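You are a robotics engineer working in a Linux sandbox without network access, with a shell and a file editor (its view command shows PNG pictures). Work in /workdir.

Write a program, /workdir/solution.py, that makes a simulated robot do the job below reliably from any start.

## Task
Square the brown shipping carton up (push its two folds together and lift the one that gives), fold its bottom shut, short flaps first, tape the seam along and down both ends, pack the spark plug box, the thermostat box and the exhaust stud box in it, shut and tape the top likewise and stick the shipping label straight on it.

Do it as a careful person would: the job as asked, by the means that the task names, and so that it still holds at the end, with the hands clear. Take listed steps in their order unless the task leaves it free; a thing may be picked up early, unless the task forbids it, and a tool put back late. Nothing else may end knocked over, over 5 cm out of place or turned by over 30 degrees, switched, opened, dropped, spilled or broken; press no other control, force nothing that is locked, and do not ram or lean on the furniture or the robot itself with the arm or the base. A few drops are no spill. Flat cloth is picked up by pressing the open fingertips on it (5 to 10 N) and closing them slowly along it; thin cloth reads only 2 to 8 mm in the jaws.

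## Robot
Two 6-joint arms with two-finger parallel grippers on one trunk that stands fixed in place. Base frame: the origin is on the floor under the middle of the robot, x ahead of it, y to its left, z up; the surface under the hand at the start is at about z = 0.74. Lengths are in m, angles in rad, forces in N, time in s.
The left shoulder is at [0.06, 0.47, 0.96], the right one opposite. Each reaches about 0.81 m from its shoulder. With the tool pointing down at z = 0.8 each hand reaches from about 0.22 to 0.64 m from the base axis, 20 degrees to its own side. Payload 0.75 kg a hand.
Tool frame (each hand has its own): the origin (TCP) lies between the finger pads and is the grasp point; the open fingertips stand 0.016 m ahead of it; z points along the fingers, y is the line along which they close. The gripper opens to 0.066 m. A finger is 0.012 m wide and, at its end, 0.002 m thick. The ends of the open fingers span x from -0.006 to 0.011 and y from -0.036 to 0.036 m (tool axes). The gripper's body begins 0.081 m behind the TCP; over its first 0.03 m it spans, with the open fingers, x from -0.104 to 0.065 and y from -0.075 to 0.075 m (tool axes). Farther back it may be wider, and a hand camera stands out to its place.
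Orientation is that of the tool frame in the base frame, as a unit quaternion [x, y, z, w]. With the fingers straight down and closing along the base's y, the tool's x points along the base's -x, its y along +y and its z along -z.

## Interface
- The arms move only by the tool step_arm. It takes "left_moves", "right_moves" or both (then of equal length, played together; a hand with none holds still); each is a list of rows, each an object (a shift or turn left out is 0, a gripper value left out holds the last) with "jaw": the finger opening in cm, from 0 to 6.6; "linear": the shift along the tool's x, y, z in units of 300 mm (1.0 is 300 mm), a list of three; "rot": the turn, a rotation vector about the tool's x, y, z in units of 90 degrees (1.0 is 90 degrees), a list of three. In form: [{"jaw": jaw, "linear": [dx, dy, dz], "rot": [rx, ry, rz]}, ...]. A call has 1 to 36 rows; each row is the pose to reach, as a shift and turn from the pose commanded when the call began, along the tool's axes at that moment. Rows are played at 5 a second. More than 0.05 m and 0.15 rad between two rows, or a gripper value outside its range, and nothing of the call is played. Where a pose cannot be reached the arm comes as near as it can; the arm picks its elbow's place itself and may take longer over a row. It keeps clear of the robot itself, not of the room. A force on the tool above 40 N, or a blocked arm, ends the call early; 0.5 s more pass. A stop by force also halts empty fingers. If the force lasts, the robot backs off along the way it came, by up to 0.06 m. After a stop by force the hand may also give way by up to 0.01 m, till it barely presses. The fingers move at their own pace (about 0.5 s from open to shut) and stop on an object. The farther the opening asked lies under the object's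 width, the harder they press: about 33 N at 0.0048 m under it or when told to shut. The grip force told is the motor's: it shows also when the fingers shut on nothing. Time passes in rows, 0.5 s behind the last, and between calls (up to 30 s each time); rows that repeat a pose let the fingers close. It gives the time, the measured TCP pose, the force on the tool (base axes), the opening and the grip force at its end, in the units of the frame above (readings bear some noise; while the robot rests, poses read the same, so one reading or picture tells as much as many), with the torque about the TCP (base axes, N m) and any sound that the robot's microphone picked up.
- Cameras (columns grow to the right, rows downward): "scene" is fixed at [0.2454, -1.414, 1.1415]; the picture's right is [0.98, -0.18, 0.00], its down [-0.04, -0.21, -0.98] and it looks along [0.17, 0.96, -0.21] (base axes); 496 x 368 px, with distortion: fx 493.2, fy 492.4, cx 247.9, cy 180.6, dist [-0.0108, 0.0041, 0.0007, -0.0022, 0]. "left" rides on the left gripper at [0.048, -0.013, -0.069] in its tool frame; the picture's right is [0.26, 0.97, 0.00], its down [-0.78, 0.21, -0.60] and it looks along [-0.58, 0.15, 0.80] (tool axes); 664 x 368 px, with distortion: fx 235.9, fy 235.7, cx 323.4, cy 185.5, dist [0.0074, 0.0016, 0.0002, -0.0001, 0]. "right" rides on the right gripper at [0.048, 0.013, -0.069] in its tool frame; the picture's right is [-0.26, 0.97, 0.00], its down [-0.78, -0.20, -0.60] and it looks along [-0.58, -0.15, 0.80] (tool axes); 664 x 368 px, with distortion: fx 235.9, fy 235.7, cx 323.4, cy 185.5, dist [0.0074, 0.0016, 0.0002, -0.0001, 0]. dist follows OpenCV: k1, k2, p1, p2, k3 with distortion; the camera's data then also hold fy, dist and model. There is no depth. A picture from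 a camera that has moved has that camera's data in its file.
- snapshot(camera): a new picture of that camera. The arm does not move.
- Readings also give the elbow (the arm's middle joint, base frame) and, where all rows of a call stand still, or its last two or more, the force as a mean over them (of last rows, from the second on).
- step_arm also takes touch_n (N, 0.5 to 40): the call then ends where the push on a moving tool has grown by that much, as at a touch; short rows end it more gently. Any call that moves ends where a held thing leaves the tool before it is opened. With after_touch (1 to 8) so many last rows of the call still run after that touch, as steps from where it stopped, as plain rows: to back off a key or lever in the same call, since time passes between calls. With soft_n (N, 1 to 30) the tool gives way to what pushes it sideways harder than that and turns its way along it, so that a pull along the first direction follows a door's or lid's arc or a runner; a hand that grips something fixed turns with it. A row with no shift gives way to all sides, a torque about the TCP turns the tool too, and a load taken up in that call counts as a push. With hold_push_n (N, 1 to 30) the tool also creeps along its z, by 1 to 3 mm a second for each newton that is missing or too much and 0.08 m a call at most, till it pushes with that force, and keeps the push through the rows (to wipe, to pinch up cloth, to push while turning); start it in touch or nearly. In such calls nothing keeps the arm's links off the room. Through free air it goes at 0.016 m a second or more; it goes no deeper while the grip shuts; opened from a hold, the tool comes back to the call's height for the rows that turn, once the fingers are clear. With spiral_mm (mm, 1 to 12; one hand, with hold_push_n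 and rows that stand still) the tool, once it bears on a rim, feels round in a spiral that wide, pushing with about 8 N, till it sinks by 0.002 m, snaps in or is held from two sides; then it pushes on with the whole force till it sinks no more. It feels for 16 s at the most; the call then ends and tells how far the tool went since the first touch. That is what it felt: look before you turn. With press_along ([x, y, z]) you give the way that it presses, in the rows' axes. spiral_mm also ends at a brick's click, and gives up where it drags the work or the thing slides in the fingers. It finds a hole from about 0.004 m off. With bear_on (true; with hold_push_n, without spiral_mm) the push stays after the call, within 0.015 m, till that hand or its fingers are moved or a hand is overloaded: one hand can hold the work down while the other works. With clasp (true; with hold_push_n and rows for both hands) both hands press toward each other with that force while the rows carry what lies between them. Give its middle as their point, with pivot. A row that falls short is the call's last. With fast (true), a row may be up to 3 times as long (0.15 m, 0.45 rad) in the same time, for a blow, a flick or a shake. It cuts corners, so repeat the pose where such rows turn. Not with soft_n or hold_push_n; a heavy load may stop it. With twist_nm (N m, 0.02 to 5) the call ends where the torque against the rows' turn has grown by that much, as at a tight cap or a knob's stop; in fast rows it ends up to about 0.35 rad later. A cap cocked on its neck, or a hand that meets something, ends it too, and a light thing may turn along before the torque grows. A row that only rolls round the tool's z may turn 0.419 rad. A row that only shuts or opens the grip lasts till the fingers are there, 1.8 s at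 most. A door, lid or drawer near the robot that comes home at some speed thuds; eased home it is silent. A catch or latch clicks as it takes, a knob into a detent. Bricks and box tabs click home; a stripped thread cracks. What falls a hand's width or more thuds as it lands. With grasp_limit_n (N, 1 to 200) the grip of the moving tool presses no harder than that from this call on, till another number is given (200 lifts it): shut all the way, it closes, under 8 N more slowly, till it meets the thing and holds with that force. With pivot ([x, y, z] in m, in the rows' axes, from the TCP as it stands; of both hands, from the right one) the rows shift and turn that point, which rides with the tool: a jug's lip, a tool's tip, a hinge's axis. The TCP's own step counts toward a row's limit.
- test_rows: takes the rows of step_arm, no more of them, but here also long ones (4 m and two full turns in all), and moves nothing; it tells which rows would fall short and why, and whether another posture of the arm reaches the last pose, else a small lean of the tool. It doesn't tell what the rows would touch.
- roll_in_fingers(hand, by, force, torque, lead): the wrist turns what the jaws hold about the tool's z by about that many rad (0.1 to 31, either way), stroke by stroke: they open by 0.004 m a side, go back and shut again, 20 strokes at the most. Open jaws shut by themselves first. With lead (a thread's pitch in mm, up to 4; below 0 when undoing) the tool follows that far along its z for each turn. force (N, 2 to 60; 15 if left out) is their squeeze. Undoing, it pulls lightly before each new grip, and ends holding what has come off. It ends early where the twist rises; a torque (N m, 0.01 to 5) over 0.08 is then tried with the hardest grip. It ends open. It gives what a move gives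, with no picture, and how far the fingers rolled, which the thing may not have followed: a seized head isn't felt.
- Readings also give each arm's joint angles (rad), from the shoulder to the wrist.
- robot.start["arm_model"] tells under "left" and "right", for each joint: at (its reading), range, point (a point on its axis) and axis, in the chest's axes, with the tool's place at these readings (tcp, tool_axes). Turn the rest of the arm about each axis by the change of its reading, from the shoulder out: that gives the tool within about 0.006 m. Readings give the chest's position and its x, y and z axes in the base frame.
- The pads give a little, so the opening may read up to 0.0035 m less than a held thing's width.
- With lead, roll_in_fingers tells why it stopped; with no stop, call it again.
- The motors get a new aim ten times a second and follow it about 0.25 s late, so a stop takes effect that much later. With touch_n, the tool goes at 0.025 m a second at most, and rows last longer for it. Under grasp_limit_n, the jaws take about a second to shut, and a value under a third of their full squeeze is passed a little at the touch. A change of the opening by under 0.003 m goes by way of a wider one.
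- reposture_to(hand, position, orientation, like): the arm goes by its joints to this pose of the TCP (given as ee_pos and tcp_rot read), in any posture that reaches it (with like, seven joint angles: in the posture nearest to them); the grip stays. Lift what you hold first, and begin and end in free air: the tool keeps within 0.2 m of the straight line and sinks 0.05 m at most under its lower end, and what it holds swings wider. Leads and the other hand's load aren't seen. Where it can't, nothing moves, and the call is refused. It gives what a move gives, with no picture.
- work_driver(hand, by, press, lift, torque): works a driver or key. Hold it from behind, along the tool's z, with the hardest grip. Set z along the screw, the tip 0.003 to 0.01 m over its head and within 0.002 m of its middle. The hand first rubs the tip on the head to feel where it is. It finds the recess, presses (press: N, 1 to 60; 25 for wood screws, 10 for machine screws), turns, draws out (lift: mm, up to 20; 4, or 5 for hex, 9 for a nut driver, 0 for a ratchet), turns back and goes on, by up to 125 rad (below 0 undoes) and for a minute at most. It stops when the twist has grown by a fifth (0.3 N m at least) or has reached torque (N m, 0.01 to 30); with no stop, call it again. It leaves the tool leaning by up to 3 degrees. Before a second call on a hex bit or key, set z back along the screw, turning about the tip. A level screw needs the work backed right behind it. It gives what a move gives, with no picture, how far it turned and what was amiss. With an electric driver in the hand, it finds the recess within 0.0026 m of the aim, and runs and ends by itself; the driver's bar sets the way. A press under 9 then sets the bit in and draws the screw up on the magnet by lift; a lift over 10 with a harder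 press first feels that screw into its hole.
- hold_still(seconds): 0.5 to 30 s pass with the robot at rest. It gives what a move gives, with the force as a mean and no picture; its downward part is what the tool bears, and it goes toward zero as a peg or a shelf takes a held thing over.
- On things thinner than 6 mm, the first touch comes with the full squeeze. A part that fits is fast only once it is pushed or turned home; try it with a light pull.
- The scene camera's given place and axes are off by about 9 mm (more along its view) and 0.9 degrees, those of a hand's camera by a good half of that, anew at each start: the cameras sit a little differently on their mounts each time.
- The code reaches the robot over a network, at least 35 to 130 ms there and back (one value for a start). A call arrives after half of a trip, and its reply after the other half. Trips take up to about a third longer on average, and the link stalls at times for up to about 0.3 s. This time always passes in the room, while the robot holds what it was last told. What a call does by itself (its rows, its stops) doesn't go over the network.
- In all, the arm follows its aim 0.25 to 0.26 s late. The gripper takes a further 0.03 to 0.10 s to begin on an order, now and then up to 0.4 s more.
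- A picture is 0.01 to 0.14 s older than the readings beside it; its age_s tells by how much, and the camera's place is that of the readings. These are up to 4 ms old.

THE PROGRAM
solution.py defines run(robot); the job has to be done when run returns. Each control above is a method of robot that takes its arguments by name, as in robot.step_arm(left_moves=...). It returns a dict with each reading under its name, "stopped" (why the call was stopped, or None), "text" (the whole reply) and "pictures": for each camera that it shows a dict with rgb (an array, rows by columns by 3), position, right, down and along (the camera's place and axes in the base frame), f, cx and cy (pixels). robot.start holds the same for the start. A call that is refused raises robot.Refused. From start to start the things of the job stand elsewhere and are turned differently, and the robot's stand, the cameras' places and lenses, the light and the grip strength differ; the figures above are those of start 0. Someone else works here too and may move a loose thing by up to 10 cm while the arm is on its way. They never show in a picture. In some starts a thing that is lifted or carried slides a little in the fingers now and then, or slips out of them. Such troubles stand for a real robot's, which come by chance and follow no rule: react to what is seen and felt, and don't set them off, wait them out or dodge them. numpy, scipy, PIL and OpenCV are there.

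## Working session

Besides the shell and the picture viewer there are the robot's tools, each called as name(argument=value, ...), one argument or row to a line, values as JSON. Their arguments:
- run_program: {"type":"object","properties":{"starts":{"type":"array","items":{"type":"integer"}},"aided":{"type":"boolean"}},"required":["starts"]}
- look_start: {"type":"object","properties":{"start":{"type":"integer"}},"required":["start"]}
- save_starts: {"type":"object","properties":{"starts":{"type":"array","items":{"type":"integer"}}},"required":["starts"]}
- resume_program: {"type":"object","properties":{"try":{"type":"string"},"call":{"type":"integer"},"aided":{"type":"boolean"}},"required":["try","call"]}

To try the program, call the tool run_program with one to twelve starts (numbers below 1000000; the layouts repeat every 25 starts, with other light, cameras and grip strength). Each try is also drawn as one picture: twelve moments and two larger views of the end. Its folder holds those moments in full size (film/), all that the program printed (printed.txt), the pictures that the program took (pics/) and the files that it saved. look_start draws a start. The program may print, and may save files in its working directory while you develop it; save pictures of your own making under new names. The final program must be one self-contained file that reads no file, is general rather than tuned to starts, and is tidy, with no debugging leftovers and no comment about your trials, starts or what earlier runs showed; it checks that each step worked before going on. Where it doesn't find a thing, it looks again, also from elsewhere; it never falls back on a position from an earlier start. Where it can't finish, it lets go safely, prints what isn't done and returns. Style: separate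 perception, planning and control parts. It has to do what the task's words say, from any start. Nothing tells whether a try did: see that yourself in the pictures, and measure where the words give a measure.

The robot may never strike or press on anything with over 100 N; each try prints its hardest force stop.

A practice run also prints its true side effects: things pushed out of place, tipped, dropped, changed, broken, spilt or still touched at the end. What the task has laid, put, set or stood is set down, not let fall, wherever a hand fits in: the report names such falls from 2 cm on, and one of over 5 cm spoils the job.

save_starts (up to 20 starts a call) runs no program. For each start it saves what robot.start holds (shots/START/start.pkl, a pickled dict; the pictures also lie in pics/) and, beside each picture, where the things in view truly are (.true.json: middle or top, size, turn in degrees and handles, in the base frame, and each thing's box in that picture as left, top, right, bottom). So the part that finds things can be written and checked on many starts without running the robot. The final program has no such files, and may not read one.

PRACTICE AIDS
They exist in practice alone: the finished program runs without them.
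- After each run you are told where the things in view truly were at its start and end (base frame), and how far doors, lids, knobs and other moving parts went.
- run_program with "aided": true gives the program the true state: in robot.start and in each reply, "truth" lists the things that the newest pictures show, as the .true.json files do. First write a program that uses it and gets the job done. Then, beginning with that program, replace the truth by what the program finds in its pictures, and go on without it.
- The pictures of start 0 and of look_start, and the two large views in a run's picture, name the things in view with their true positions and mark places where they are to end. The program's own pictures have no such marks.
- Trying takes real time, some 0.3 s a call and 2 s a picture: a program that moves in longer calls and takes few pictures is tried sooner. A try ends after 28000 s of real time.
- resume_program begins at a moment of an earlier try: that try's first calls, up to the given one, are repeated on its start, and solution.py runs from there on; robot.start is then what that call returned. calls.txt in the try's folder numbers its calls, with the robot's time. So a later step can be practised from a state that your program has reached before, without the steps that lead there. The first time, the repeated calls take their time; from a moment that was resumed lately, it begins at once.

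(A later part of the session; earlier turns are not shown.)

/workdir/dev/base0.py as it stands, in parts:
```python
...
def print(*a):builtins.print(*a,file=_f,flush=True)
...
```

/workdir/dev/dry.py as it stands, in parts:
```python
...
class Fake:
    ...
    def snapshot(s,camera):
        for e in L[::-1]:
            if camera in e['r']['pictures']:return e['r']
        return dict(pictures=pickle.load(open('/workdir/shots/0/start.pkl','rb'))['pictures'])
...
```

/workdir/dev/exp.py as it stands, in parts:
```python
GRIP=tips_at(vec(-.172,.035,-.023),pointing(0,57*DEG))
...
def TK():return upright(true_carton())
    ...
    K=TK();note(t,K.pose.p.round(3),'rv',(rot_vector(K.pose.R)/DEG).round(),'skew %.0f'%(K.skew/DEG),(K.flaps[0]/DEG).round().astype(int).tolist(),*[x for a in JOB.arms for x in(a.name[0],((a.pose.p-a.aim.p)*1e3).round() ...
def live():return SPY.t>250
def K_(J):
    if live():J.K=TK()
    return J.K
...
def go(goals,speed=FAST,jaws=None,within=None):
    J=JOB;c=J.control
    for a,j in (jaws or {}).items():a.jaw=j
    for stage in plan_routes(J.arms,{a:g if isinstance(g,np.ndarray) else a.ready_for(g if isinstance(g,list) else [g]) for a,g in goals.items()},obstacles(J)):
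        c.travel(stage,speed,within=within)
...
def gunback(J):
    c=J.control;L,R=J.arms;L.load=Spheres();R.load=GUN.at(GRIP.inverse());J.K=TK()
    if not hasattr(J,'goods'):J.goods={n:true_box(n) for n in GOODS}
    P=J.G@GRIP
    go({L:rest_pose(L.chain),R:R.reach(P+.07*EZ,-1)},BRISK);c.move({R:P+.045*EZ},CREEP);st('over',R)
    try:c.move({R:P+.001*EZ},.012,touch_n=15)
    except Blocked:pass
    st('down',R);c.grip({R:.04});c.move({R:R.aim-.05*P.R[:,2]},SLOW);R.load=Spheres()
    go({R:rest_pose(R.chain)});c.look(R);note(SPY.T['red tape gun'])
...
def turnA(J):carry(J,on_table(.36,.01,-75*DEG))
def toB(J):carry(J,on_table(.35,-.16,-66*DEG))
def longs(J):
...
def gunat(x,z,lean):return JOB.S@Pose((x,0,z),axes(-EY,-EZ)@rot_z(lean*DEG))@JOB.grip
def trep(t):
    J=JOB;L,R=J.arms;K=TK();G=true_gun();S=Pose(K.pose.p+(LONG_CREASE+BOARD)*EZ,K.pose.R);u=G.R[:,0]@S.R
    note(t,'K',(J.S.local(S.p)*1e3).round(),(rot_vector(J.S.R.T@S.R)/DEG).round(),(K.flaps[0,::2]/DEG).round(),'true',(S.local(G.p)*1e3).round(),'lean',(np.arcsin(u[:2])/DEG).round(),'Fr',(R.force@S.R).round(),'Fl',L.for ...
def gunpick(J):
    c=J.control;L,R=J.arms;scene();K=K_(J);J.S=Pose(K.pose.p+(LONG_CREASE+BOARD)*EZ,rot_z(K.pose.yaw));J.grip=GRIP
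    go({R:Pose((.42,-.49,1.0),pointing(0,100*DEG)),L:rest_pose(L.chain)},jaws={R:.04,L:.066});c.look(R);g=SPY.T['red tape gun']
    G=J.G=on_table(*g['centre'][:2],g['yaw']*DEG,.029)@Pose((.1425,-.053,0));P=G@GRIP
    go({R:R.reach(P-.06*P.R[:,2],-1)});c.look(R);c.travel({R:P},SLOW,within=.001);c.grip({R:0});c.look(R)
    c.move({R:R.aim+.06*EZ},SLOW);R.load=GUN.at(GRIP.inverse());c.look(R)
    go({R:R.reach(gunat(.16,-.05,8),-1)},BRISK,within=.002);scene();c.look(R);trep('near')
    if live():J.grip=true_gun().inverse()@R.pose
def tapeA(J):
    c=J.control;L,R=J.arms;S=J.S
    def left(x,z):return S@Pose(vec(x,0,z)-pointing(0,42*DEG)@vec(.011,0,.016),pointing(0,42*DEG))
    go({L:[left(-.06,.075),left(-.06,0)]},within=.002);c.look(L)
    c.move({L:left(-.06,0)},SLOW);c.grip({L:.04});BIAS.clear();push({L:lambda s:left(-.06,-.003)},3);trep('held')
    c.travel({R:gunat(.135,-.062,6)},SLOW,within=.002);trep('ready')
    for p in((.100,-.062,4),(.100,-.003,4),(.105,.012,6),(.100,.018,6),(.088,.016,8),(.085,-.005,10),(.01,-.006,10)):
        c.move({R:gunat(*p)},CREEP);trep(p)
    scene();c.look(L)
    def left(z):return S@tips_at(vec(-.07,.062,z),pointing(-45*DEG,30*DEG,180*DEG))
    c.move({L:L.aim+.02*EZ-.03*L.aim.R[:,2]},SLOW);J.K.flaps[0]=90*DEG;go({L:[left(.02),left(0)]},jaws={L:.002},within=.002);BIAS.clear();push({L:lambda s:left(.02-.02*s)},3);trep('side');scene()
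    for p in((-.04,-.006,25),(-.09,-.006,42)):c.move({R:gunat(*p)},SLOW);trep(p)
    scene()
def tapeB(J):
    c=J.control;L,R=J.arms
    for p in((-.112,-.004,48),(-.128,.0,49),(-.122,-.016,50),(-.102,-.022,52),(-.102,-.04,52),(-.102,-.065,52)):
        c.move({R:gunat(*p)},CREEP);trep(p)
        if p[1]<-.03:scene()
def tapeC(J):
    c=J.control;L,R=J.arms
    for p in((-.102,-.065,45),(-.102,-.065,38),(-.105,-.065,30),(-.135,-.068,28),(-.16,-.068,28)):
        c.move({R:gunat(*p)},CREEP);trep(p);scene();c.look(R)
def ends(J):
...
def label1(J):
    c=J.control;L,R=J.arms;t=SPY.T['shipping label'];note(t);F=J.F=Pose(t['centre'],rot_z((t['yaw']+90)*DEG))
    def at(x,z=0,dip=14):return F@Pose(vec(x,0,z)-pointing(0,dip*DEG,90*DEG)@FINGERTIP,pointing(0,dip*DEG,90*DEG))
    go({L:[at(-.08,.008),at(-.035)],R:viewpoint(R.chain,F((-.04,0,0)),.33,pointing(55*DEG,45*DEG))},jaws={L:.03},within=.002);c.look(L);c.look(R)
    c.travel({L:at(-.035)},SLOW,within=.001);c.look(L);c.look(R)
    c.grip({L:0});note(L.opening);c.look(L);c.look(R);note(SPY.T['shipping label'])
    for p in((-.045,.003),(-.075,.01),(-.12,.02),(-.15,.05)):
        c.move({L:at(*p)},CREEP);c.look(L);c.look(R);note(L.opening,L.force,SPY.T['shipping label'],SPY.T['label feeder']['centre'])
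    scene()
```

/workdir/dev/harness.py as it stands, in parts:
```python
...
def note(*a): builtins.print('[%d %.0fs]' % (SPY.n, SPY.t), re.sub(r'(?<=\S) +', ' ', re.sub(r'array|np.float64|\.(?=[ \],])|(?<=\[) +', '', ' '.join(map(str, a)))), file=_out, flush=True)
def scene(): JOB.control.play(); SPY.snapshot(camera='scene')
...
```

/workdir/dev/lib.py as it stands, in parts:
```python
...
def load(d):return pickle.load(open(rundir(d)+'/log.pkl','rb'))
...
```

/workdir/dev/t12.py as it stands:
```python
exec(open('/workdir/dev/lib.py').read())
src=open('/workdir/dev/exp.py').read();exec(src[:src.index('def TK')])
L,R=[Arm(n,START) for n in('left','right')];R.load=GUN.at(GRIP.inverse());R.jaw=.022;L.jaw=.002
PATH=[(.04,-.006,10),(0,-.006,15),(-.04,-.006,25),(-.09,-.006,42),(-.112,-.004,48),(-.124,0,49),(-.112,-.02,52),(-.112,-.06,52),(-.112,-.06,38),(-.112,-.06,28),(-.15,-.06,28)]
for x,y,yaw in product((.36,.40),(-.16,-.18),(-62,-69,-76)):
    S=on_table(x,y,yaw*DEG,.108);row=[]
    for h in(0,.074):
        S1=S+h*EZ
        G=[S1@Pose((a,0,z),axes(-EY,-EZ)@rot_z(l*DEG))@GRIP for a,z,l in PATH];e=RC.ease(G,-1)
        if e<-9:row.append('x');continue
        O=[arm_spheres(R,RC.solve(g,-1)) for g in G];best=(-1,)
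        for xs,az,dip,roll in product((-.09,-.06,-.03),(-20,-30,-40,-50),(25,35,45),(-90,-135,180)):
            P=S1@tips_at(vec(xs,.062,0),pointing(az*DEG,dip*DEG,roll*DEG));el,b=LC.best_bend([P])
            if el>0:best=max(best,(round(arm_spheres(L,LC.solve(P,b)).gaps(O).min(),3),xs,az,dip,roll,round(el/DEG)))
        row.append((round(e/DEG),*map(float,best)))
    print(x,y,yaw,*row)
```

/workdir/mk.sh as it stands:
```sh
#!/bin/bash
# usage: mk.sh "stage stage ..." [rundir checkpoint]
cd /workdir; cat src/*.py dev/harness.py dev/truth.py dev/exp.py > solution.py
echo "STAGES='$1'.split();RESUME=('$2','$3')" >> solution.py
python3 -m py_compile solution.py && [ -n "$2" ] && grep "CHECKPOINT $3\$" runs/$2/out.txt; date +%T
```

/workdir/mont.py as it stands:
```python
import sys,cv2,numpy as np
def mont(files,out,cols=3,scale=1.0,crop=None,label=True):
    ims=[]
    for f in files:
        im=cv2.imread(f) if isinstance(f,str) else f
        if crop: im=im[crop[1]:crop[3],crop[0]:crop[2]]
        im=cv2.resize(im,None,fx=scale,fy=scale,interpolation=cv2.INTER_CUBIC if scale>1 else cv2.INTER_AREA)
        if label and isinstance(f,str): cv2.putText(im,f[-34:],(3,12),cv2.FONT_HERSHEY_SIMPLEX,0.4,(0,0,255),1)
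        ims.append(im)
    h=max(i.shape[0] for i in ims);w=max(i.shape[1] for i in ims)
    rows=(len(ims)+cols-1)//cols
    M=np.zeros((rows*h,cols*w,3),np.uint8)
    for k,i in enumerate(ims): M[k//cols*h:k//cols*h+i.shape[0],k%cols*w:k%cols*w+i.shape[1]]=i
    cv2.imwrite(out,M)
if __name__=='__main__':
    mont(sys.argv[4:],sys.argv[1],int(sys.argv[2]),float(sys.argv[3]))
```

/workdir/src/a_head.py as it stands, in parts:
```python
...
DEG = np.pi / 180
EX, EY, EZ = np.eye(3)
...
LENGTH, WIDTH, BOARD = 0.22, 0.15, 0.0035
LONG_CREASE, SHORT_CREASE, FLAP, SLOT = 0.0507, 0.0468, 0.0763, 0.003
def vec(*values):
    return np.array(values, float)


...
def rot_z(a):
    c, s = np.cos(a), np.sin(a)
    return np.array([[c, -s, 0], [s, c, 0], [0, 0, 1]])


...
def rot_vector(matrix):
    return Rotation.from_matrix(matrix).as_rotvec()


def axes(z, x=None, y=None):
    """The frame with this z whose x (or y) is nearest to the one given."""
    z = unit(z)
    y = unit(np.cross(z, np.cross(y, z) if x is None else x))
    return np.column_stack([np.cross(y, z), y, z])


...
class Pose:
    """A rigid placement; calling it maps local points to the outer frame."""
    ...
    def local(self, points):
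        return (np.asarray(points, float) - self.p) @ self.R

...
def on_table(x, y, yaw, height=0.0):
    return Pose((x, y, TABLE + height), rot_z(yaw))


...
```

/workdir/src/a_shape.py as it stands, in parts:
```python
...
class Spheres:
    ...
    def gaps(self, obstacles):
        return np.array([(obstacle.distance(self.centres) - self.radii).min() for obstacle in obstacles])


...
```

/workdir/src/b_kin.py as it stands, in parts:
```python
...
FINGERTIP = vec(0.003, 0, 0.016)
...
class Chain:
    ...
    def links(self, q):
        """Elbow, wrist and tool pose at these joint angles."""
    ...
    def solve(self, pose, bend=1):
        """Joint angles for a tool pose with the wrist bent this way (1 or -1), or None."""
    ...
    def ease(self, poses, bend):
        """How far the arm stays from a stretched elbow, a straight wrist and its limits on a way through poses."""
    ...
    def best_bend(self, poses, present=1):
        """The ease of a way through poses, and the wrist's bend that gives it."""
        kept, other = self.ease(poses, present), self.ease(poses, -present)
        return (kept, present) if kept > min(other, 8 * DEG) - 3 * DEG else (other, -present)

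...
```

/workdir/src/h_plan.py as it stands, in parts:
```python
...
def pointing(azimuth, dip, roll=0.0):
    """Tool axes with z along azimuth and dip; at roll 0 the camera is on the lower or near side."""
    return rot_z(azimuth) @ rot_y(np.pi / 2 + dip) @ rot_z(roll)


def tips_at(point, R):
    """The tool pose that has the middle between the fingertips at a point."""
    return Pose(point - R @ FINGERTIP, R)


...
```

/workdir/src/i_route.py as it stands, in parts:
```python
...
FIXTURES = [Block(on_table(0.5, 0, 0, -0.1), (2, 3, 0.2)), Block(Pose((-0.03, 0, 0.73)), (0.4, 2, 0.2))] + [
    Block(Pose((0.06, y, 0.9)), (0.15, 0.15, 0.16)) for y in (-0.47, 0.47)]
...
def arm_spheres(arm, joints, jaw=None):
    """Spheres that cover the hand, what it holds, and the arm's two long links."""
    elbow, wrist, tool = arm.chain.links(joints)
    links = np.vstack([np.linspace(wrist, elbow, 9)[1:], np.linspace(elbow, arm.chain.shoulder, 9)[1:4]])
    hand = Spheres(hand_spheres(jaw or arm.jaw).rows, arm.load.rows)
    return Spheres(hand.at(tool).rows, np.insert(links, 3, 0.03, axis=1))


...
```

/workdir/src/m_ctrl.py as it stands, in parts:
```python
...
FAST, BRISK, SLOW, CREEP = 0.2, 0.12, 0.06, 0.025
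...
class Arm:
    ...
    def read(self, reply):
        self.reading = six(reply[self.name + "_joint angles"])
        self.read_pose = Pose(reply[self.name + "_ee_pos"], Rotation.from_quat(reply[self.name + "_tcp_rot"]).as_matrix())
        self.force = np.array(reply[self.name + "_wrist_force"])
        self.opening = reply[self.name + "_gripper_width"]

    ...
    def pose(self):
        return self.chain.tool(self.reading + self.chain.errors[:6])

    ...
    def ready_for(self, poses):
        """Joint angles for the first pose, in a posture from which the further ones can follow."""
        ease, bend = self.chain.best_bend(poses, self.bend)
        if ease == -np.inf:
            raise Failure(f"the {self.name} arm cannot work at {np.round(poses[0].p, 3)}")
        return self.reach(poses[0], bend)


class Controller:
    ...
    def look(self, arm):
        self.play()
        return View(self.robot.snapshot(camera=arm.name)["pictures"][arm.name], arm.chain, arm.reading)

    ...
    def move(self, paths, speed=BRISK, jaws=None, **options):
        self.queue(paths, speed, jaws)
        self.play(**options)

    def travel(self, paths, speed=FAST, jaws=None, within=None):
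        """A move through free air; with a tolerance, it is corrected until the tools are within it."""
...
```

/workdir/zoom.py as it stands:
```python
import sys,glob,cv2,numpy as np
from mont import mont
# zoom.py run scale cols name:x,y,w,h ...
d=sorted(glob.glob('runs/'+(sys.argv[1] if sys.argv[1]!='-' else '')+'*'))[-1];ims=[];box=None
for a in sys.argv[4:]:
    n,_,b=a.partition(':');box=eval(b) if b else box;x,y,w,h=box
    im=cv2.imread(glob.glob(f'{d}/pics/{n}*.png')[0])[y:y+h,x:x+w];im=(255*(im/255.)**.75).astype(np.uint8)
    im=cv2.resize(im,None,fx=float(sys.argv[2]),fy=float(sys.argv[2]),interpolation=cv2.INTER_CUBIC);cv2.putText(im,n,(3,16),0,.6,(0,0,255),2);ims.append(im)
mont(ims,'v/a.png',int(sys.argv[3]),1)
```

View /workdir/v/a.png

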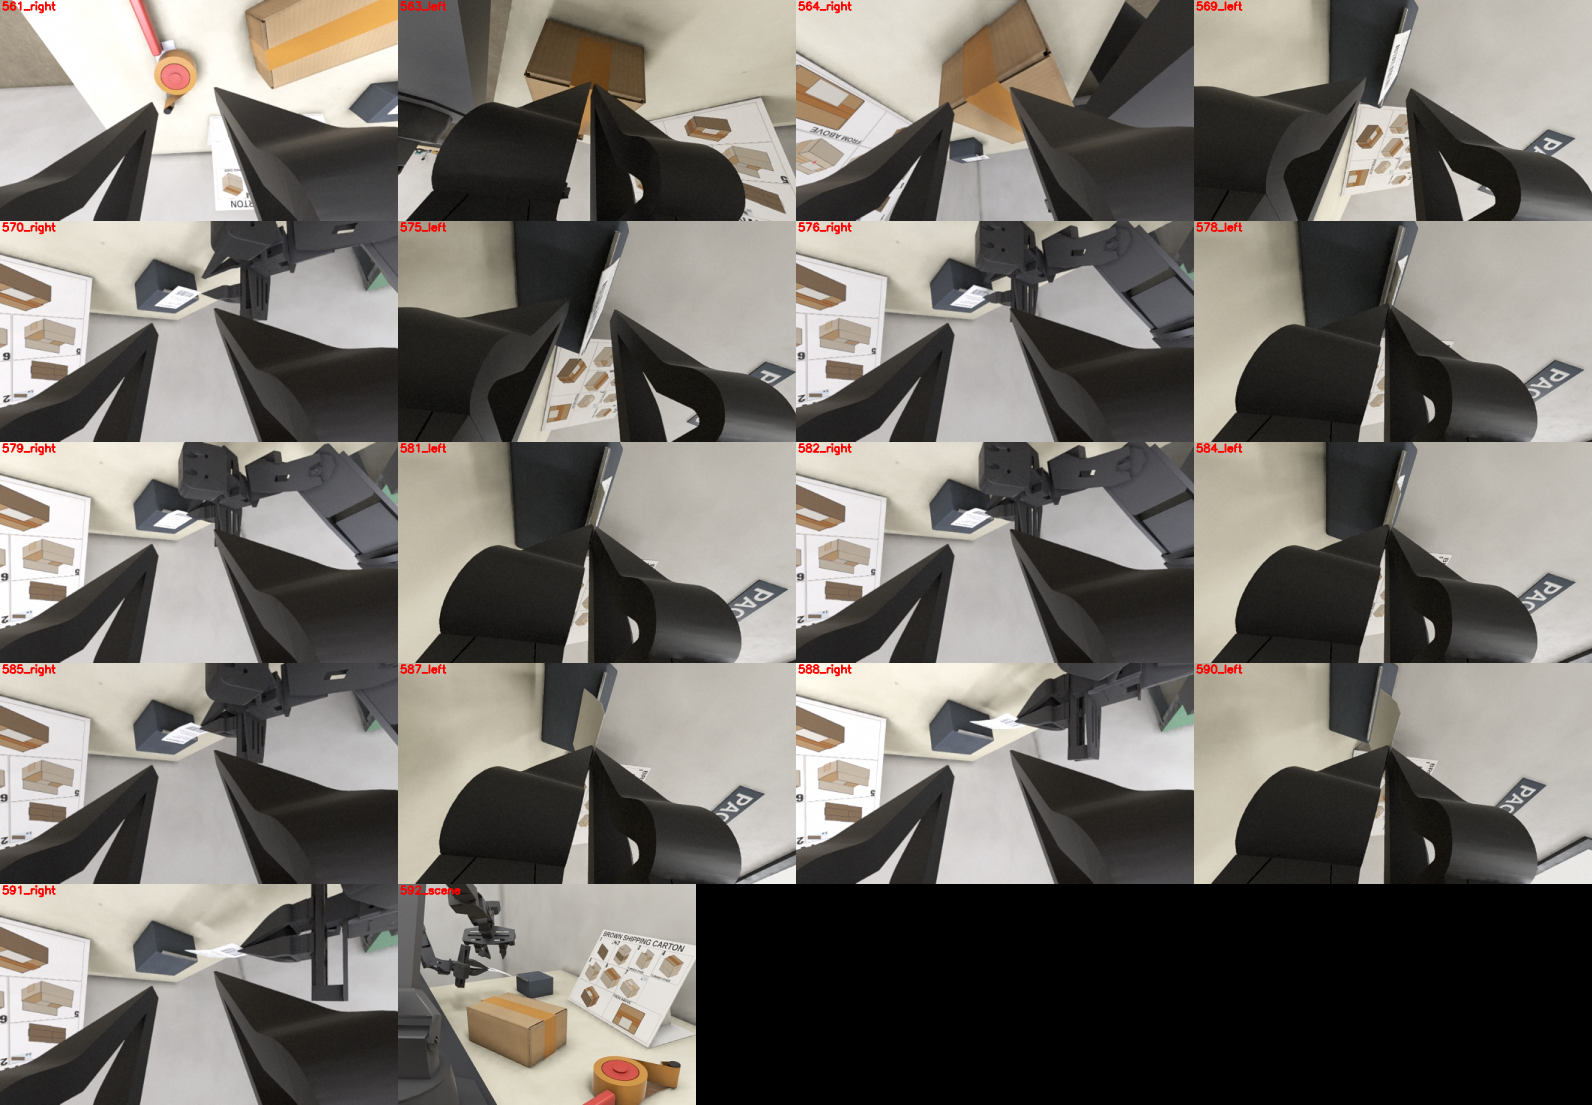

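```bash
cd /workdir && python3 - <<'E'
import cv2,numpy as np,glob
from mont import mont
d='runs/041_start14/pics/'
def cr(n,x,y,w,h,s,g=.6,rot=True):
    im=cv2.imread(glob.glob(d+n+'*.png')[0])[y:y+h,x:x+w];im=(255*(im/255.)**g).astype(np.uint8)
    im=cv2.resize(im,(780,585),interpolation=cv2.INTER_CUBIC);return im[::-1,::-1].copy() if rot else im
mont([cr('563',190,10,240,180,3,.5),cr('564',220,20,260,195,3),cr('592',280,60,216,200,3,1.5,False),cr('570',0,20,260,240,3,1.5)],'v/a.png',2,.85)
E
```

```text
(no output)
```

View /workdir/v/a.png

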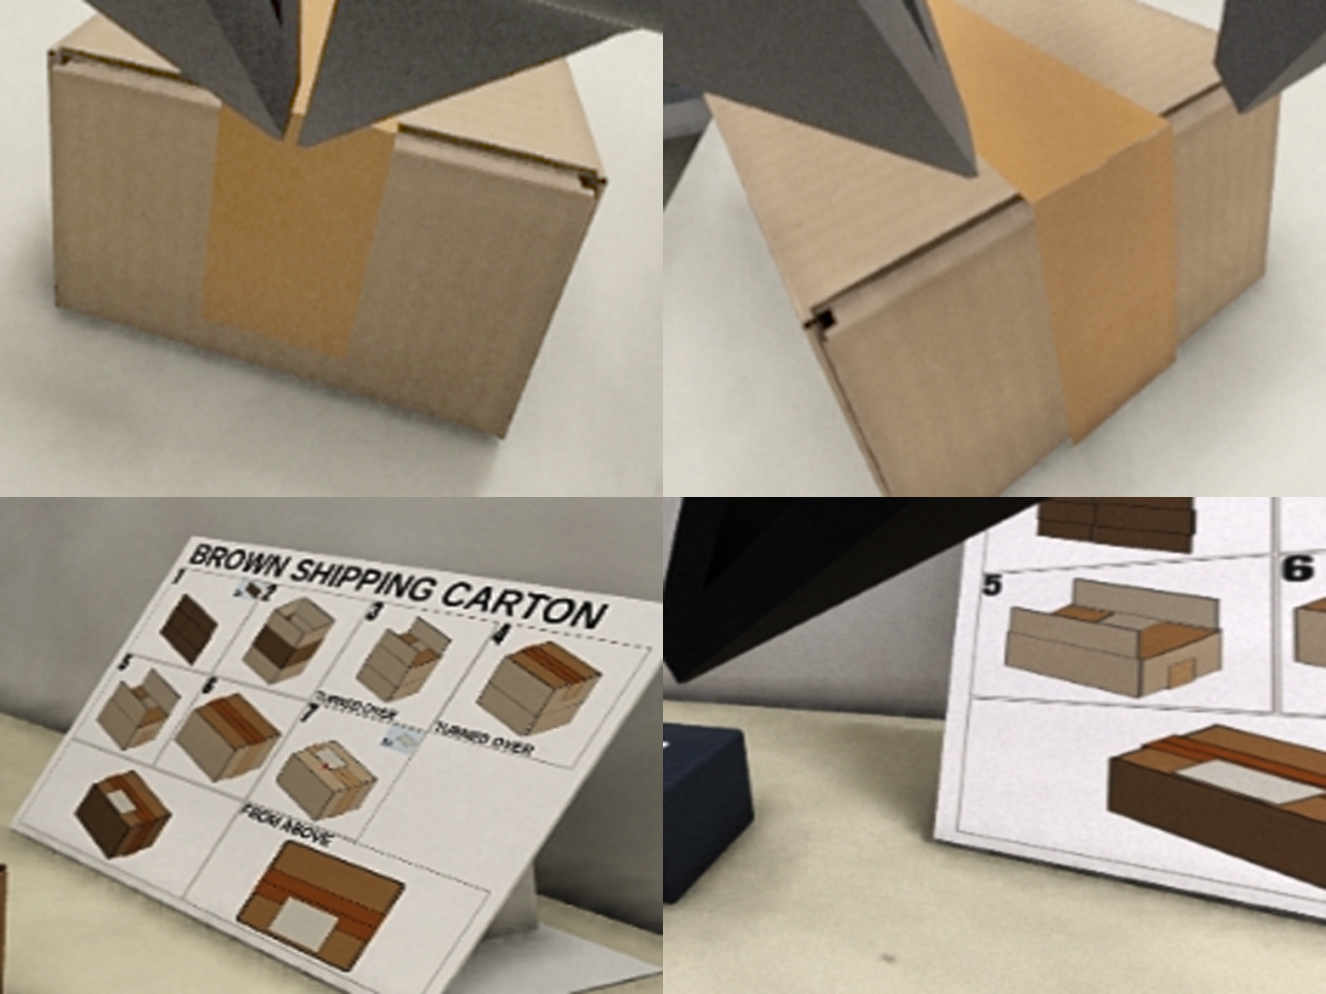

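```bash
cd /workdir && for r in 032 033 034 035 036; do echo == $r; grep -E "heard|true" runs/${r}_*/out.txt | sed -E 's/K \[[^]]*\] \[[^]]*\] //; s/dq.*//' | cut -c1-110; done; grep -l snap runs/*/out.txt
```

```text
== 032
[151 254s] held true [204 39 3] lean [10 -4] Fr [1 -6 -6] 
[156 258s] near true [149 27 -53] lean [11 -0] Fr [-0 6 -8] 
== 033
[158 261s] ready true [137 -2 -60] lean [6 -1] Fr [-4 18 -3] 
[159 263s] (0.115, -0.06, 6) true [124 1 -60] lean [7 0] Fr [4 -11 -4] 
[160 265s] (0.115, -0.05, 6) true [123 -0 -52] lean [7 -0] Fr [3 3 -14] 
[162 266s] (0.105, -0.05, 6) true [125 0 -51] lean [10 -0] Fr [9 -13 -7] 
[163 268s] !! heard rip
[163 268s] (0.105, -0.04, 6) true [124 0 -43] lean [10 -0] Fr [5 2 -15] 
[165 269s] !! heard rip
[165 269s] (0.095, -0.04, 6) true [124 -2 -42] lean [12 -1] Fr [10 -15 -10] 
[166 270s] (0.095, -0.03, 6) true [123 -0 -34] lean [11 -1] Fr [7 2 -16] 
[168 271s] (0.085, -0.03, 6) true [123 -5 -33] lean [13 -1] Fr [11 -14 -9] 
[169 272s] (0.085, -0.02, 6) true [124 -2 -25] lean [13 -1] Fr [5 3 -16] 
[171 274s] !! heard rip
[171 274s] (0.09, -0.005, 6) true [123 -4 -10] lean [12 -1] Fr [3 4 -15] 
[172 276s] (0.1, 0.008, 6) true [116 -5 6] lean [8 -1] Fr [2 3 -13] 
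[173 278s] !! heard rip
[173 278s] (0.08, -0.006, 8) true [120 -1 1] lean [15 -0] Fr [6 1 7] 
[174 281s] (0.04, -0.006, 10) true [118 -1 2] lean [26 -1] Fr [15 -12 -7] 
[177 284s] !! heard snap
[180 292s] (0, -0.006, 15) true [139 -9 -12] lean [14 -3] Fr [10 -12 -10] 
[182 294s] (-0.04, -0.006, 25) true [125 -4 -13] lean [24 -2] Fr [14 -12 -9] 
[184 296s] (-0.08, -0.006, 35) true [124 -14 -14] lean [34 -2] Fr [19 -12 -10] 
[187 300s] (-0.108, -0.006, 44) true [122 -21 -15] lean [43 -1] Fr [25 -13 -9] 
[188 302s] (-0.128, -0.005, 48) true [126 -21 -13] lean [47 1] Fr [31 -13 -8] 
[189 304s] (-0.122, -0.02, 48) true [127 -22 -17] lean [46 2] Fr [-33 15 -0] 
[191 306s] (-0.12, -0.05, 48) true [150 -16 -38] lean [51 2] Fr [-0 -0 8] 
[193 309s] (-0.12, -0.05, 35) true [139 -18 -46] lean [34 3] Fr [-24 12 -3] 
[195 311s] (-0.125, -0.05, 25) true [132 -19 -49] lean [24 2] Fr [-22 11 -4] 
[197 313s] (-0.16, -0.05, 25) true [137 -19 -55] lean [25 3] Fr [25 -9 -8] 
== 034
[158 261s] ready true [136 -3 -63] lean [6 -1] Fr [-2 18 -2] 
[159 263s] (0.1, -0.062, 4) true [123 -1 -65] lean [8 -0] Fr [9 -12 -6] 
[160 266s] !! heard rip
[160 266s] (0.1, -0.03, 4) true [125 -4 -38] lean [9 -1] Fr [4 3 -15] 
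[161 268s] !! heard rip
[161 268s] (0.1, -0.003, 4) true [124 -5 -12] lean [9 -2] Fr [4 3 -16] 
[162 270s] (0.105, 0.012, 6) true [107 -3 9] lean [6 -1] Fr [1 2 -14] 
[163 271s] (0.1, 0.018, 6) true [103 -2 15] lean [7 -0] Fr [4 -4 -13] 
[164 273s] (0.088, 0.016, 8) true [89 -1 12] lean [8 -0] Fr [6 -12 -11] 
[166 275s] !! heard rip
[166 275s] (0.085, -0.005, 10) true [85 3 9] lean [10 1] Fr [0 0 13] 
[167 278s] !! heard rip, rip
[167 278s] (0.04, -0.006, 10) true [46 5 9] lean [11 1] Fr [8 -9 2] 
[179 292s] side true [44 4 9] lean [10 1] Fr [3 -3 7] 
[181 294s] !! heard rip
[181 294s] (0, -0.006, 15) true [8 4 8] lean [16 1] Fr [9 -9 3] 
[182 297s] !! heard rip
[182 297s] (-0.04, -0.006, 25) true [-30 2 8] lean [27 0] Fr [13 -10 1] 
[183 300s] !! heard rip
[183 300s] (-0.09, -0.006, 42) true [-78 -0 8] lean [46 -0] Fr [20 -12 -2] 
[185 301s] !! heard rip
[186 304s] !! heard rip
[186 304s] (-0.112, -0.004, 48) true [-102 1 9] lean [52 -0] Fr [25 -14 -4] 
[187 305s] (-0.124, 0.0, 49) true [-127 -4 -6] lean [49 -1] Fr [29 -17 -11] 
== 035
[186 304s] edge true [-107 -3 9] lean [19 -0] Fr [-16 13 4] 
[187 305s] (0.012, 0, 15) true [-126 -5 10] lean [15 -1] Fr [-0 -1 -13] 
[188 308s] (0.07, 25, 10) true [-177 -6 -29] lean [11 -2] Fr [16 -12 -9] 
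[190 310s] (0.07, 40, 5) true [-173 -5 -39] lean [5 -1] Fr [-18 15 -0] 
[192 311s] (0.07, 50, 5) true [-164 -4 -48] lean [5 -1] Fr [-18 14 -1] 
[194 312s] (0.07, 58, 5) true [-164 -4 -48] lean [4 -0] Fr [-17 12 1] 
[196 313s] (0.07, 66, 5) true [-166 -4 -46] lean [2 0] Fr [-18 11 3] 
[198 314s] (0.07, 74, 5) true [-169 -4 -43] lean [-1 0] Fr [-19 10 7] 
[200 315s] (0.07, 82, 5) true [-167 -6 -40] lean [-3 0] Fr [-19 10 9] 
[202 317s] (0.075, 86, 0) true [-173 -6 -29] lean [-12 -0] Fr [-16 10 12] 
[204 320s] off true [-176 -5 -35] lean [-2 -1] Fr [14 -11 -10] 
== 036
runs/031_start14/out.txt
runs/033_start14/out.txt
runs/040_start14/out.txt
```

```bash
cd /workdir && grep -E "heard|roller" runs/031_*/out.txt | cut -c1-110; python3 - <<'E'
import pickle,glob
for d in sorted(glob.glob('runs/0*')):
    try:L=pickle.load(open(d+'/log.pkl','rb'))
    except Exception:continue
    for e in L:
        if 'snap' in str(e['r'].get('heard')):print(d,e['n'],[l for l in e['r']['text'].split('\n') if 'snap' in l])
E
python3 zoom.py 035 1.2 5 $(ls runs/035*/pics/*scene.png | xargs -n1 basename | cut -d_ -f1 | sed "1s/\$/:40,10,250,200/")
```

```text
[153 256s] held K [0 -0 -0] [-0 -0 -0] [90 90 90 90] roller est [201 14 8] true [204 38 2] lean [10 -4] Fr [0 
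[158 260s] near K [0 -0 -0] [-0 -0 -0] [90 90 90 90] roller est [153 0 -50] true [149 24 -56] lean [11 -1] Fr 
[159 263s] (0.126, -0.055, 10) K [0 -0 -0] [-0 -0 -0] [90 90 90 90] roller est [127 -0 -58] true [130 1 -59] l
[160 264s] (0.12, -0.055, 10) K [0 -0 -0] [-0 -0 -0] [90 90 90 90] roller est [122 1 -56] true [123 4 -56] lea
[161 265s] (0.12, -0.045, 10) K [0 -0 -0] [-0 -0 -0] [90 90 90 90] roller est [122 -0 -49] true [123 1 -49] le
[162 266s] (0.115, -0.045, 10) K [0 -0 -0] [-0 -0 -0] [90 90 90 90] roller est [122 1 -46] true [124 3 -46] le
[163 267s] (0.115, -0.035, 10) K [0 -0 -0] [-0 -0 -0] [90 90 90 90] roller est [121 -1 -40] true [123 0 -41] l
[164 268s] (0.11, -0.035, 10) K [0 -0 -0] [-0 -0 -0] [90 90 90 90] roller est [122 1 -38] true [124 2 -39] lea
[165 270s] (0.11, -0.025, 10) K [0 -0 -0] [-0 -0 0] [90 90 90 90] roller est [121 -1 -31] true [123 -0 -31] le
[167 272s] (0.112, 0, 10) K [0 -0 -0] [-0 -0 0] [90 90 90 90] roller est [119 -0 -3] true [123 -1 -4] lean [12
[168 274s] (0.11, 0.012, 10) K [0 -0 -0] [-0 -0 0] [90 90 90 90] roller est [111 -1 8] true [113 -1 8] lean [1
[170 275s] (0.1, 0.008, 10) K [0 -0 -0] [-0 -0 0] [90 90 90 90] roller est [105 2 9] true [108 5 9] lean [11 2
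[171 277s] !! heard rip
[171 277s] (0.08, 0.004, 10) K [0 -0 -0] [-0 -0 0] [90 90 90 90] roller est [84 3 9] true [87 5 9] lean [11 2]
[172 279s] !! heard rip
[172 279s] (0.04, 0.004, 10) K [0 -0 -0] [-0 -0 0] [90 90 90 90] roller est [44 6 10] true [47 6 9] lean [11 2
[176 282s] left up K [0 -0 -0] [-0 -0 0] [90 90 90 90] roller est [43 6 10] true [46 6 9] lean [11 2] Fr [6 -9
[179 290s] (0, 0.004, 15) K [0 -0 -0] [-0 -0 0] [90 90 90 90] roller est [1 6 9] true [5 7 10] lean [16 2] Fr 
[180 292s] (-0.05, 0.004, 25) K [0 -0 -0] [-0 -0 0] [90 90 90 90] roller est [-49 5 7] true [-45 6 9] lean [27
[181 294s] !! heard snap
[181 294s] (-0.09, 0.004, 35) K [0 -0 -0] [-0 -0 0] [90 90 90 90] roller est [-90 5 7] true [-88 6 9] lean [36
[184 298s] (-0.115, 0.004, 44) K [0 -0 -0] [-0 -0 0] [90 90 90 90] roller est [-116 5 6] true [-115 6 8] lean 
[185 300s] (-0.128, -0.005, 48) K [2 -0 -0] [-0 -0 -0] [90 90 90 90] roller est [-133 2 -11] true [-130 2 -8] 
[186 301s] (-0.122, -0.02, 48) K [3 -0 -0] [-0 -0 -0] [90 90 90 90] roller est [-129 4 -17] true [-128 5 -14] 
[188 304s] (-0.12, -0.05, 48) K [5 -0 -0] [-0 -0 0] [90 90 90 90] roller est [-129 5 -57] true [-127 8 -54] le
[190 307s] (-0.12, -0.05, 35) K [9 -1 -0] [-0 -0 1] [90 90 90 90] roller est [-134 4 -49] true [-132 5 -48] le
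[192 309s] (-0.125, -0.05, 25) K [9 -1 -0] [-0 -0 1] [90 90 90 90] roller est [-139 4 -48] true [-137 4 -49] l
[194 311s] (-0.16, -0.05, 25) K [9 -1 -0] [-0 -0 1] [90 90 90 90] roller est [-173 3 -54] true [-169 5 -54] le
runs/031_start14 181 ['heard: snap']
runs/033_start14 177 ['heard: snap']
runs/035_start14 207 ['heard: snap']
runs/040_start14 431 ['heard: snap, rip, rip, rip']
runs/040_start14 455 ['heard: rip, snap, rip']
runs/040_start14 460 ['heard: snap']
```

View /workdir/v/a.png

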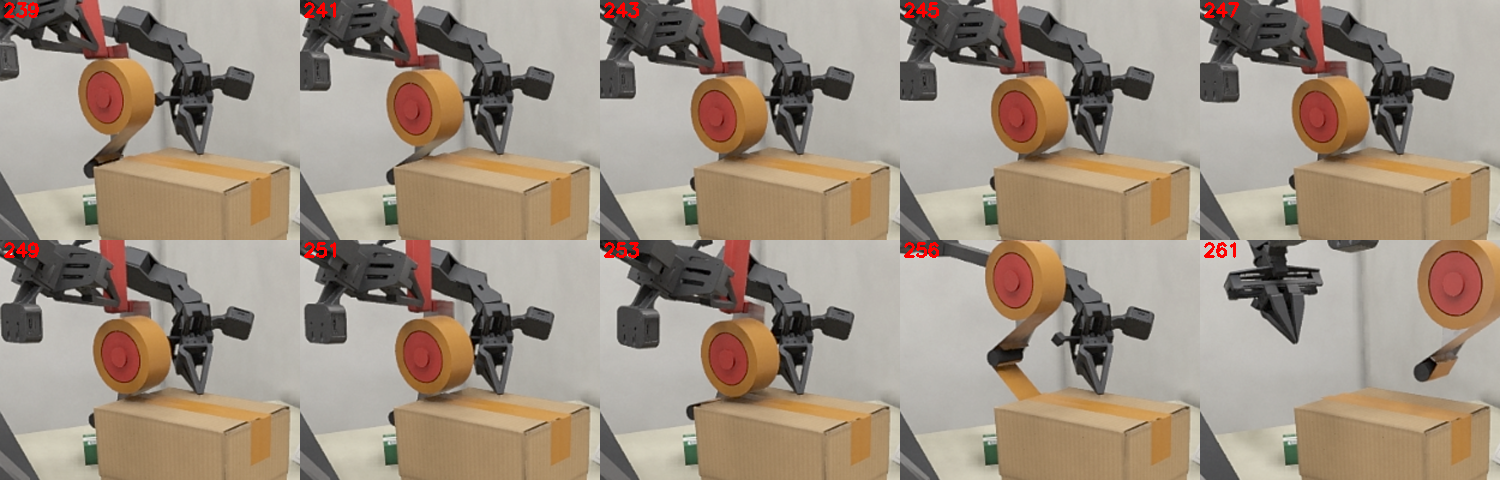

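```bash
cd /workdir && cat > dev/t13.py <<'E'
exec(open('/workdir/dev/t12.py').read().split('for x,y,yaw in')[0])
PATH=[(.14,-.065,17),(.11,-.062,16),(.11,.018,17),(.02,0,17),(-.04,0,30),(-.112,0,58),(-.124,0,60),(-.115,-.02,61),(-.115,-.06,61),(-.115,-.06,40)]
for yaw in(-48,-52,-56,-60,-64):
  for x in(.34,.38,.42):
    row=[]
    for y in(-.14,-.16,-.18,-.20):
        S=on_table(x,y,yaw*DEG,.108)
        row+=[' '.join('%4.0f'%(RC.ease([(S+h*EZ)@Pose((a,0,z),axes(-EY,-EZ)@rot_z(l*DEG))@GRIP for a,z,l in PATH],-1)/DEG) for h in(0,.074))+' L%4.0f'%(LC.best_bend([S@tips_at(vec(-.07,.062,0),pointing(-45*DEG,30*DEG,180*DEG))])[0]/DEG)]
    print(yaw,x,' |'.join(row))
S=on_table(.38,-.17,-56*DEG,.108);l_=arm_spheres(L,L.ready_for([S@tips_at(vec(-.07,.062,0),pointing(-45*DEG,30*DEG,180*DEG))]))
for a,z,l in PATH:
    q=RC.solve(S@Pose((a,0,z),axes(-EY,-EZ)@rot_z(l*DEG))@GRIP,-1);print((q/DEG).round(),RC.links(q)[1],arm_spheres(R,q).gaps([l_]+FIXTURES[:2]))
E
python3 dev/t13.py
```

```text
-48 0.34    0   -0 L  26 |  -3 -inf L  24 |-inf -inf L  22 |-inf -inf L  20
-48 0.38 -inf -inf L  22 |-inf -inf L  20 |-inf -inf L  18 |-inf -inf L  16
-48 0.42 -inf -inf L  18 |-inf -inf L  16 |-inf -inf L  13 |-inf -inf L  11
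-52 0.34    5    4 L  24 |   3    1 L  22 |  -0   -0 L  20 |-inf -inf L  18
-52 0.38    1    1 L  20 |  -2   -1 L  18 |-inf -inf L  16 |-inf -inf L  13
-52 0.42   -2 -inf L  15 |-inf -inf L  13 |-inf -inf L  11 |-inf -inf L   6
-56 0.34    9    4 L  22 |   6    6 L  20 |   4    3 L  18 |   2    1 L  15
-56 0.38    5    5 L  18 |   3    2 L  15 |   1    0 L  13 |  -2 -inf L  10
-56 0.42    1    2 L  12 |   0    1 L  10 |  -3 -inf L   5 |-inf -inf L  -2
-60 0.34   -0   -7 L  20 |   9    3 L  17 |   8    8 L  15 |   6    5 L  12
-60 0.38    1   -6 L  15 |   7    4 L  12 |   5    4 L  10 |   3    2 L   4
-60 0.42   -0   -7 L   9 |   4    3 L   3 |   2    2 L  -4 |  -0   -0 L-inf
-64 0.34  -12  -22 L  17 |  -0   -7 L  15 |   8    3 L  12 |   9    6 L   9
-64 0.38  -12  -22 L  12 |  -0   -8 L   8 |   9    3 L   2 |   7    6 L  -5
-64 0.42  -14  -25 L   0 |  -2   -9 L  -7 |   6    1 L-inf |   4    3 L-inf
[ 30.  -3. 133.  33. -11. 131.] [ 0.2976 -0.3336  1.0678] [0.1914 0.028  0.1762]
[ 35.  -3. 133.  52. -12. 116.] [ 0.2836 -0.3128  1.0717] [0.1663 0.031  0.1675]
[ 36. -12. 124. 130. -14.  35.] [ 0.2808 -0.3087  1.1508] [0.1702 0.111  0.2268]
[ 54.  -7. 123. 108. -27.  67.] [ 0.2305 -0.2341  1.1328] [0.0856 0.093  0.1854]
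[ 73.   5. 112. 105. -50.  69.] [ 0.1618 -0.1323  1.1142] [0.04   0.093  0.1572]
[ 90.  36.  82. 103. -78.  53.] [0.0591 0.02   1.0298] [0.0293 0.093  0.091 ]
[ 91.  39.  77. 103. -80.  50.] [0.0489 0.0351 1.0219] [0.0281 0.093  0.0841]
[ 91.  41.  79. 102. -79.  54.] [0.0523 0.0301 0.9978] [0.0289 0.073  0.0606]
[ 91.  45.  80. 101. -78.  58.] [0.0523 0.0301 0.9578] [0.0278 0.033  0.0206]
[ 85.  27.  97. 103. -64.  73.] [ 0.095  -0.0332  1.0304] [0.0315 0.033  0.0795]
```

```bash
cd /workdir && python3 - <<'E'
import cv2
im=cv2.imread('runs/041_start14/film.png');print(im.shape);h=im.shape[0]
cv2.imwrite('v/a.png',im[int(h*.55):])
E
ls runs/041_start14/ runs/041_start14/film | tr '\n' ' '; ls runs/006*/pics | head -40 | tr '\n' ' '
```

```text
(1000, 1280, 3)
runs/041_start14/: calls.txt ck_ends.pkl ck_label1.pkl film film.png log.pkl out.txt pics printed.txt solution.py  runs/041_start14/film: 00_461s.png 01_486s.png 02_512s.png 03_539s.png 04_568s.png 05_598s.png 06_664s.png 07_699s.png 08_736s.png 09_777s.png 10_793s.png 11_794s.png 000_left.json 000_left.png 000_right.json 000_right.png 000_scene.json 000_scene.png 002_left.json 002_left.png 003_right.json 003_right.png 006_left.json 006_left.png 007_right.json 007_right.png 010_left.json 010_left.png 012_left.json 012_left.png 015_left.json 015_left.png 017_left.json 017_left.png 020_left.json 020_left.png 022_left.json 022_left.png 025_right.json 025_right.png 027_right.json 027_right.png 030_right.json 030_right.png 033_right.json 033_right.png 035_right.json 035_right.png 038_right.json 038_right.png 042_scene.json 042_scene.png 
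```

View /workdir/v/a.png

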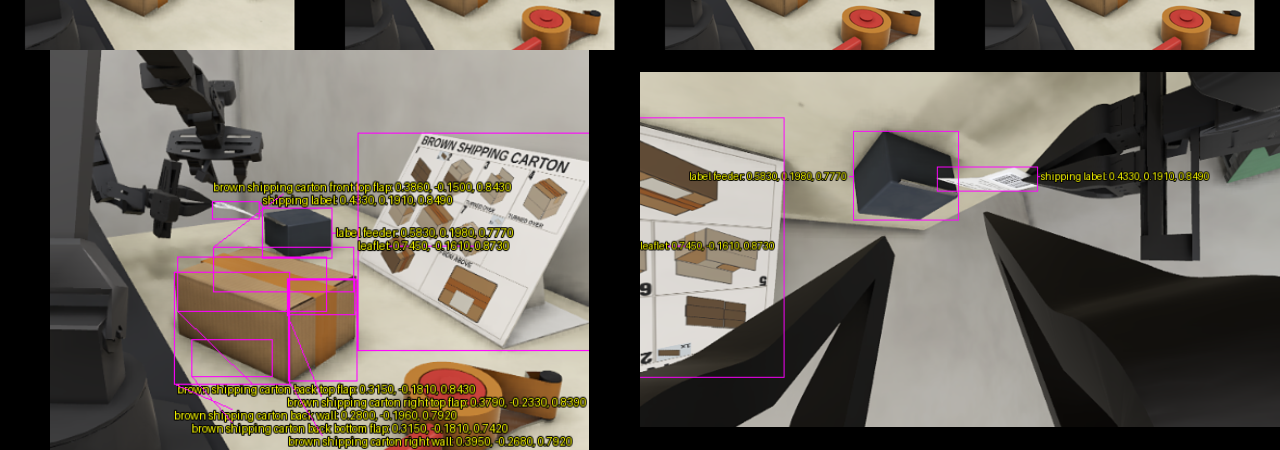

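```bash
cd /workdir && python3 - <<'E'
s=open('dev/exp.py').read()
s=s.replace('on_table(.35,-.16,-66*DEG)','on_table(.36,-.17,-59*DEG)').replace('gunat(.16,-.05,8)','gunat(.16,-.05,16)').replace('gunat(.135,-.062,6)','gunat(.133,-.066,16)')
s=s.replace("((.100,-.062,4),(.100,-.003,4),(.105,.012,6),(.100,.018,6),(.088,.016,8),(.085,-.005,10),(.01,-.006,10))","((.100,-.056,13),(.100,-.003,13),(.105,.012,15),(.100,.018,15),(.090,.014,15),(.085,-.005,15),(.01,-.006,15))")
s=s.replace("((-.04,-.006,25),(-.09,-.006,42))","((-.04,-.006,28),(-.09,-.006,50))")
s=s.replace("((-.112,-.004,48),(-.128,.0,49),(-.122,-.016,50),(-.102,-.022,52),(-.102,-.04,52),(-.102,-.065,52))","((-.115,-.006,57),(-.126,0,60),(-.116,-.006,63),(-.106,-.012,65),(-.106,-.024,66),(-.106,-.036,66),(-.106,-.048,66))")
s=s.replace("((-.102,-.065,45),(-.102,-.065,38),(-.105,-.065,30),(-.135,-.068,28),(-.16,-.068,28))","((-.106,-.05,58),(-.106,-.052,50),(-.106,-.055,42),(-.16,-.06,42))").replace("trep(p);scene();c.look(R)","trep(p)")
s=s.replace("c.move({L:at(*p)},CREEP);c.look(L);c.look(R);note(L.opening,L.force,SPY.T['shipping label'],SPY.T['label feeder']['centre'])","c.move({L:at(*p)},CREEP)")
s=s.replace("note(t,'K',(J.S.local(S.p)*1e3).round(),(rot_vector(J.S.R.T@S.R)/DEG).round(),(K.flaps[0,::2]/DEG).round(),","note(t,'K',(J.S.local(S.p)*1e3).round(),").replace(",'Fl',L.force.round())",")")
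s+='''def label2(J):
    c=J.control;L,R=J.arms;scene();K=K_(J);S=Pose(K.pose.p+(LONG_CREASE+BOARD)*EZ,rot_z(K.pose.yaw))@Pose((0,.039,0))
    def at(x,z,dip=21):return S@tips_at(vec(x,0,z),pointing(0,dip*DEG,90*DEG))
    def rt(x,z):return S@tips_at(vec(x,0,z+.003),pointing(np.pi,60*DEG))
    def rep(t):
        scene();l=SPY.T['shipping label'];note(t,(S.local(l['centre'])*1e3).round(),l['yaw']+90-S.yaw/DEG,l['tilt'],l['foot_top_z'],(S.local(R.pose(FINGERTIP))*1e3).round(),R.force,TK().pose.p-K.pose.p)
    go({L:[at(-.022,.06),at(-.035,.005)],R:[rt(.1,.08),rt(-.04,0)]},BRISK,jaws={R:.045},within=.001);c.look(R);c.look(L);rep('hover')
    c.move({L:at(-.022,.045)},CREEP);rep('touch')
    c.move({L:[at(-.031,.025),at(-.035,.008)]},CREEP);rep('low');c.look(R)
    c.travel({R:rt(.035,.015)},within=.002);c.move({R:rt(.035,-.002)},CREEP);rep('pressed')
    c.move({R:rt(.01,-.002)},CREEP);rep('wiped')
    c.move({L:at(-.035,.012)},CREEP,jaws={L:.008});rep('open');c.move({L:at(-.07,.016)},CREEP);rep('out');c.move({L:at(-.15,.04)});rep('away')
    c.move({R:rt(-.044,-.002)},CREEP);rep('wiped');c.move({R:[rt(-.044,.02),rt(.1,.08)]});c.look(R);rep('done')
'''
open('dev/exp.py','w').write(s)
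E
./mk.sh "longs toB gunpick tapeA tapeB tapeC ends label1 label2" 040_start14 longs && python3 dev/dry.py
```

```text
[388 605s] CHECKPOINT longs
00:29:08
ck toB 397
Failure('the right arm cannot reach [0.233 0.058 0.811]')
Traceback reach:975 < gunpick:1341 
 Failure('the right arm cannot reach [0.233 0.058 0.811]')
```

```bash
cd /workdir && sed -i "s/if camera in e\['r'\]\['pictures'\]:return e\['r'\]/if camera in e['r']['pictures']:return dict(pictures=e['r']['pictures'])/" dev/dry.py && sed -i 's/def live():return SPY.t>250/def live():return SPY.t>400/' dev/exp.py && ./mk.sh "longs toB gunpick tapeA tapeB tapeC ends label1 label2" 040_start14 longs && python3 dev/dry.py
```

```text
[388 605s] CHECKPOINT longs
00:29:16
ck toB 397
ck gunpick 416
ck tapeA 445
ck tapeB 455
ck tapeC 459
ck ends 475
Failure('no free way for the arms')
Traceback plan_routes:826 < go:1223 < label1:1374 
 Failure('no free way for the arms')
```

```bash
cd /workdir && sed -i 's/R.load=GUN.at(GRIP.inverse());J.K=TK()/R.load=GUN.at(GRIP.inverse());K_(J)/' dev/exp.py && ./mk.sh "longs toB gunpick tapeA tapeB tapeC ends label1 label2" 040_start14 longs && python3 dev/dry.py | tail -4
```

```text
[388 605s] CHECKPOINT longs
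00:29:26
ck label2 519
s] cpu 0.4
[519 203s] CHECKPOINT label2
```

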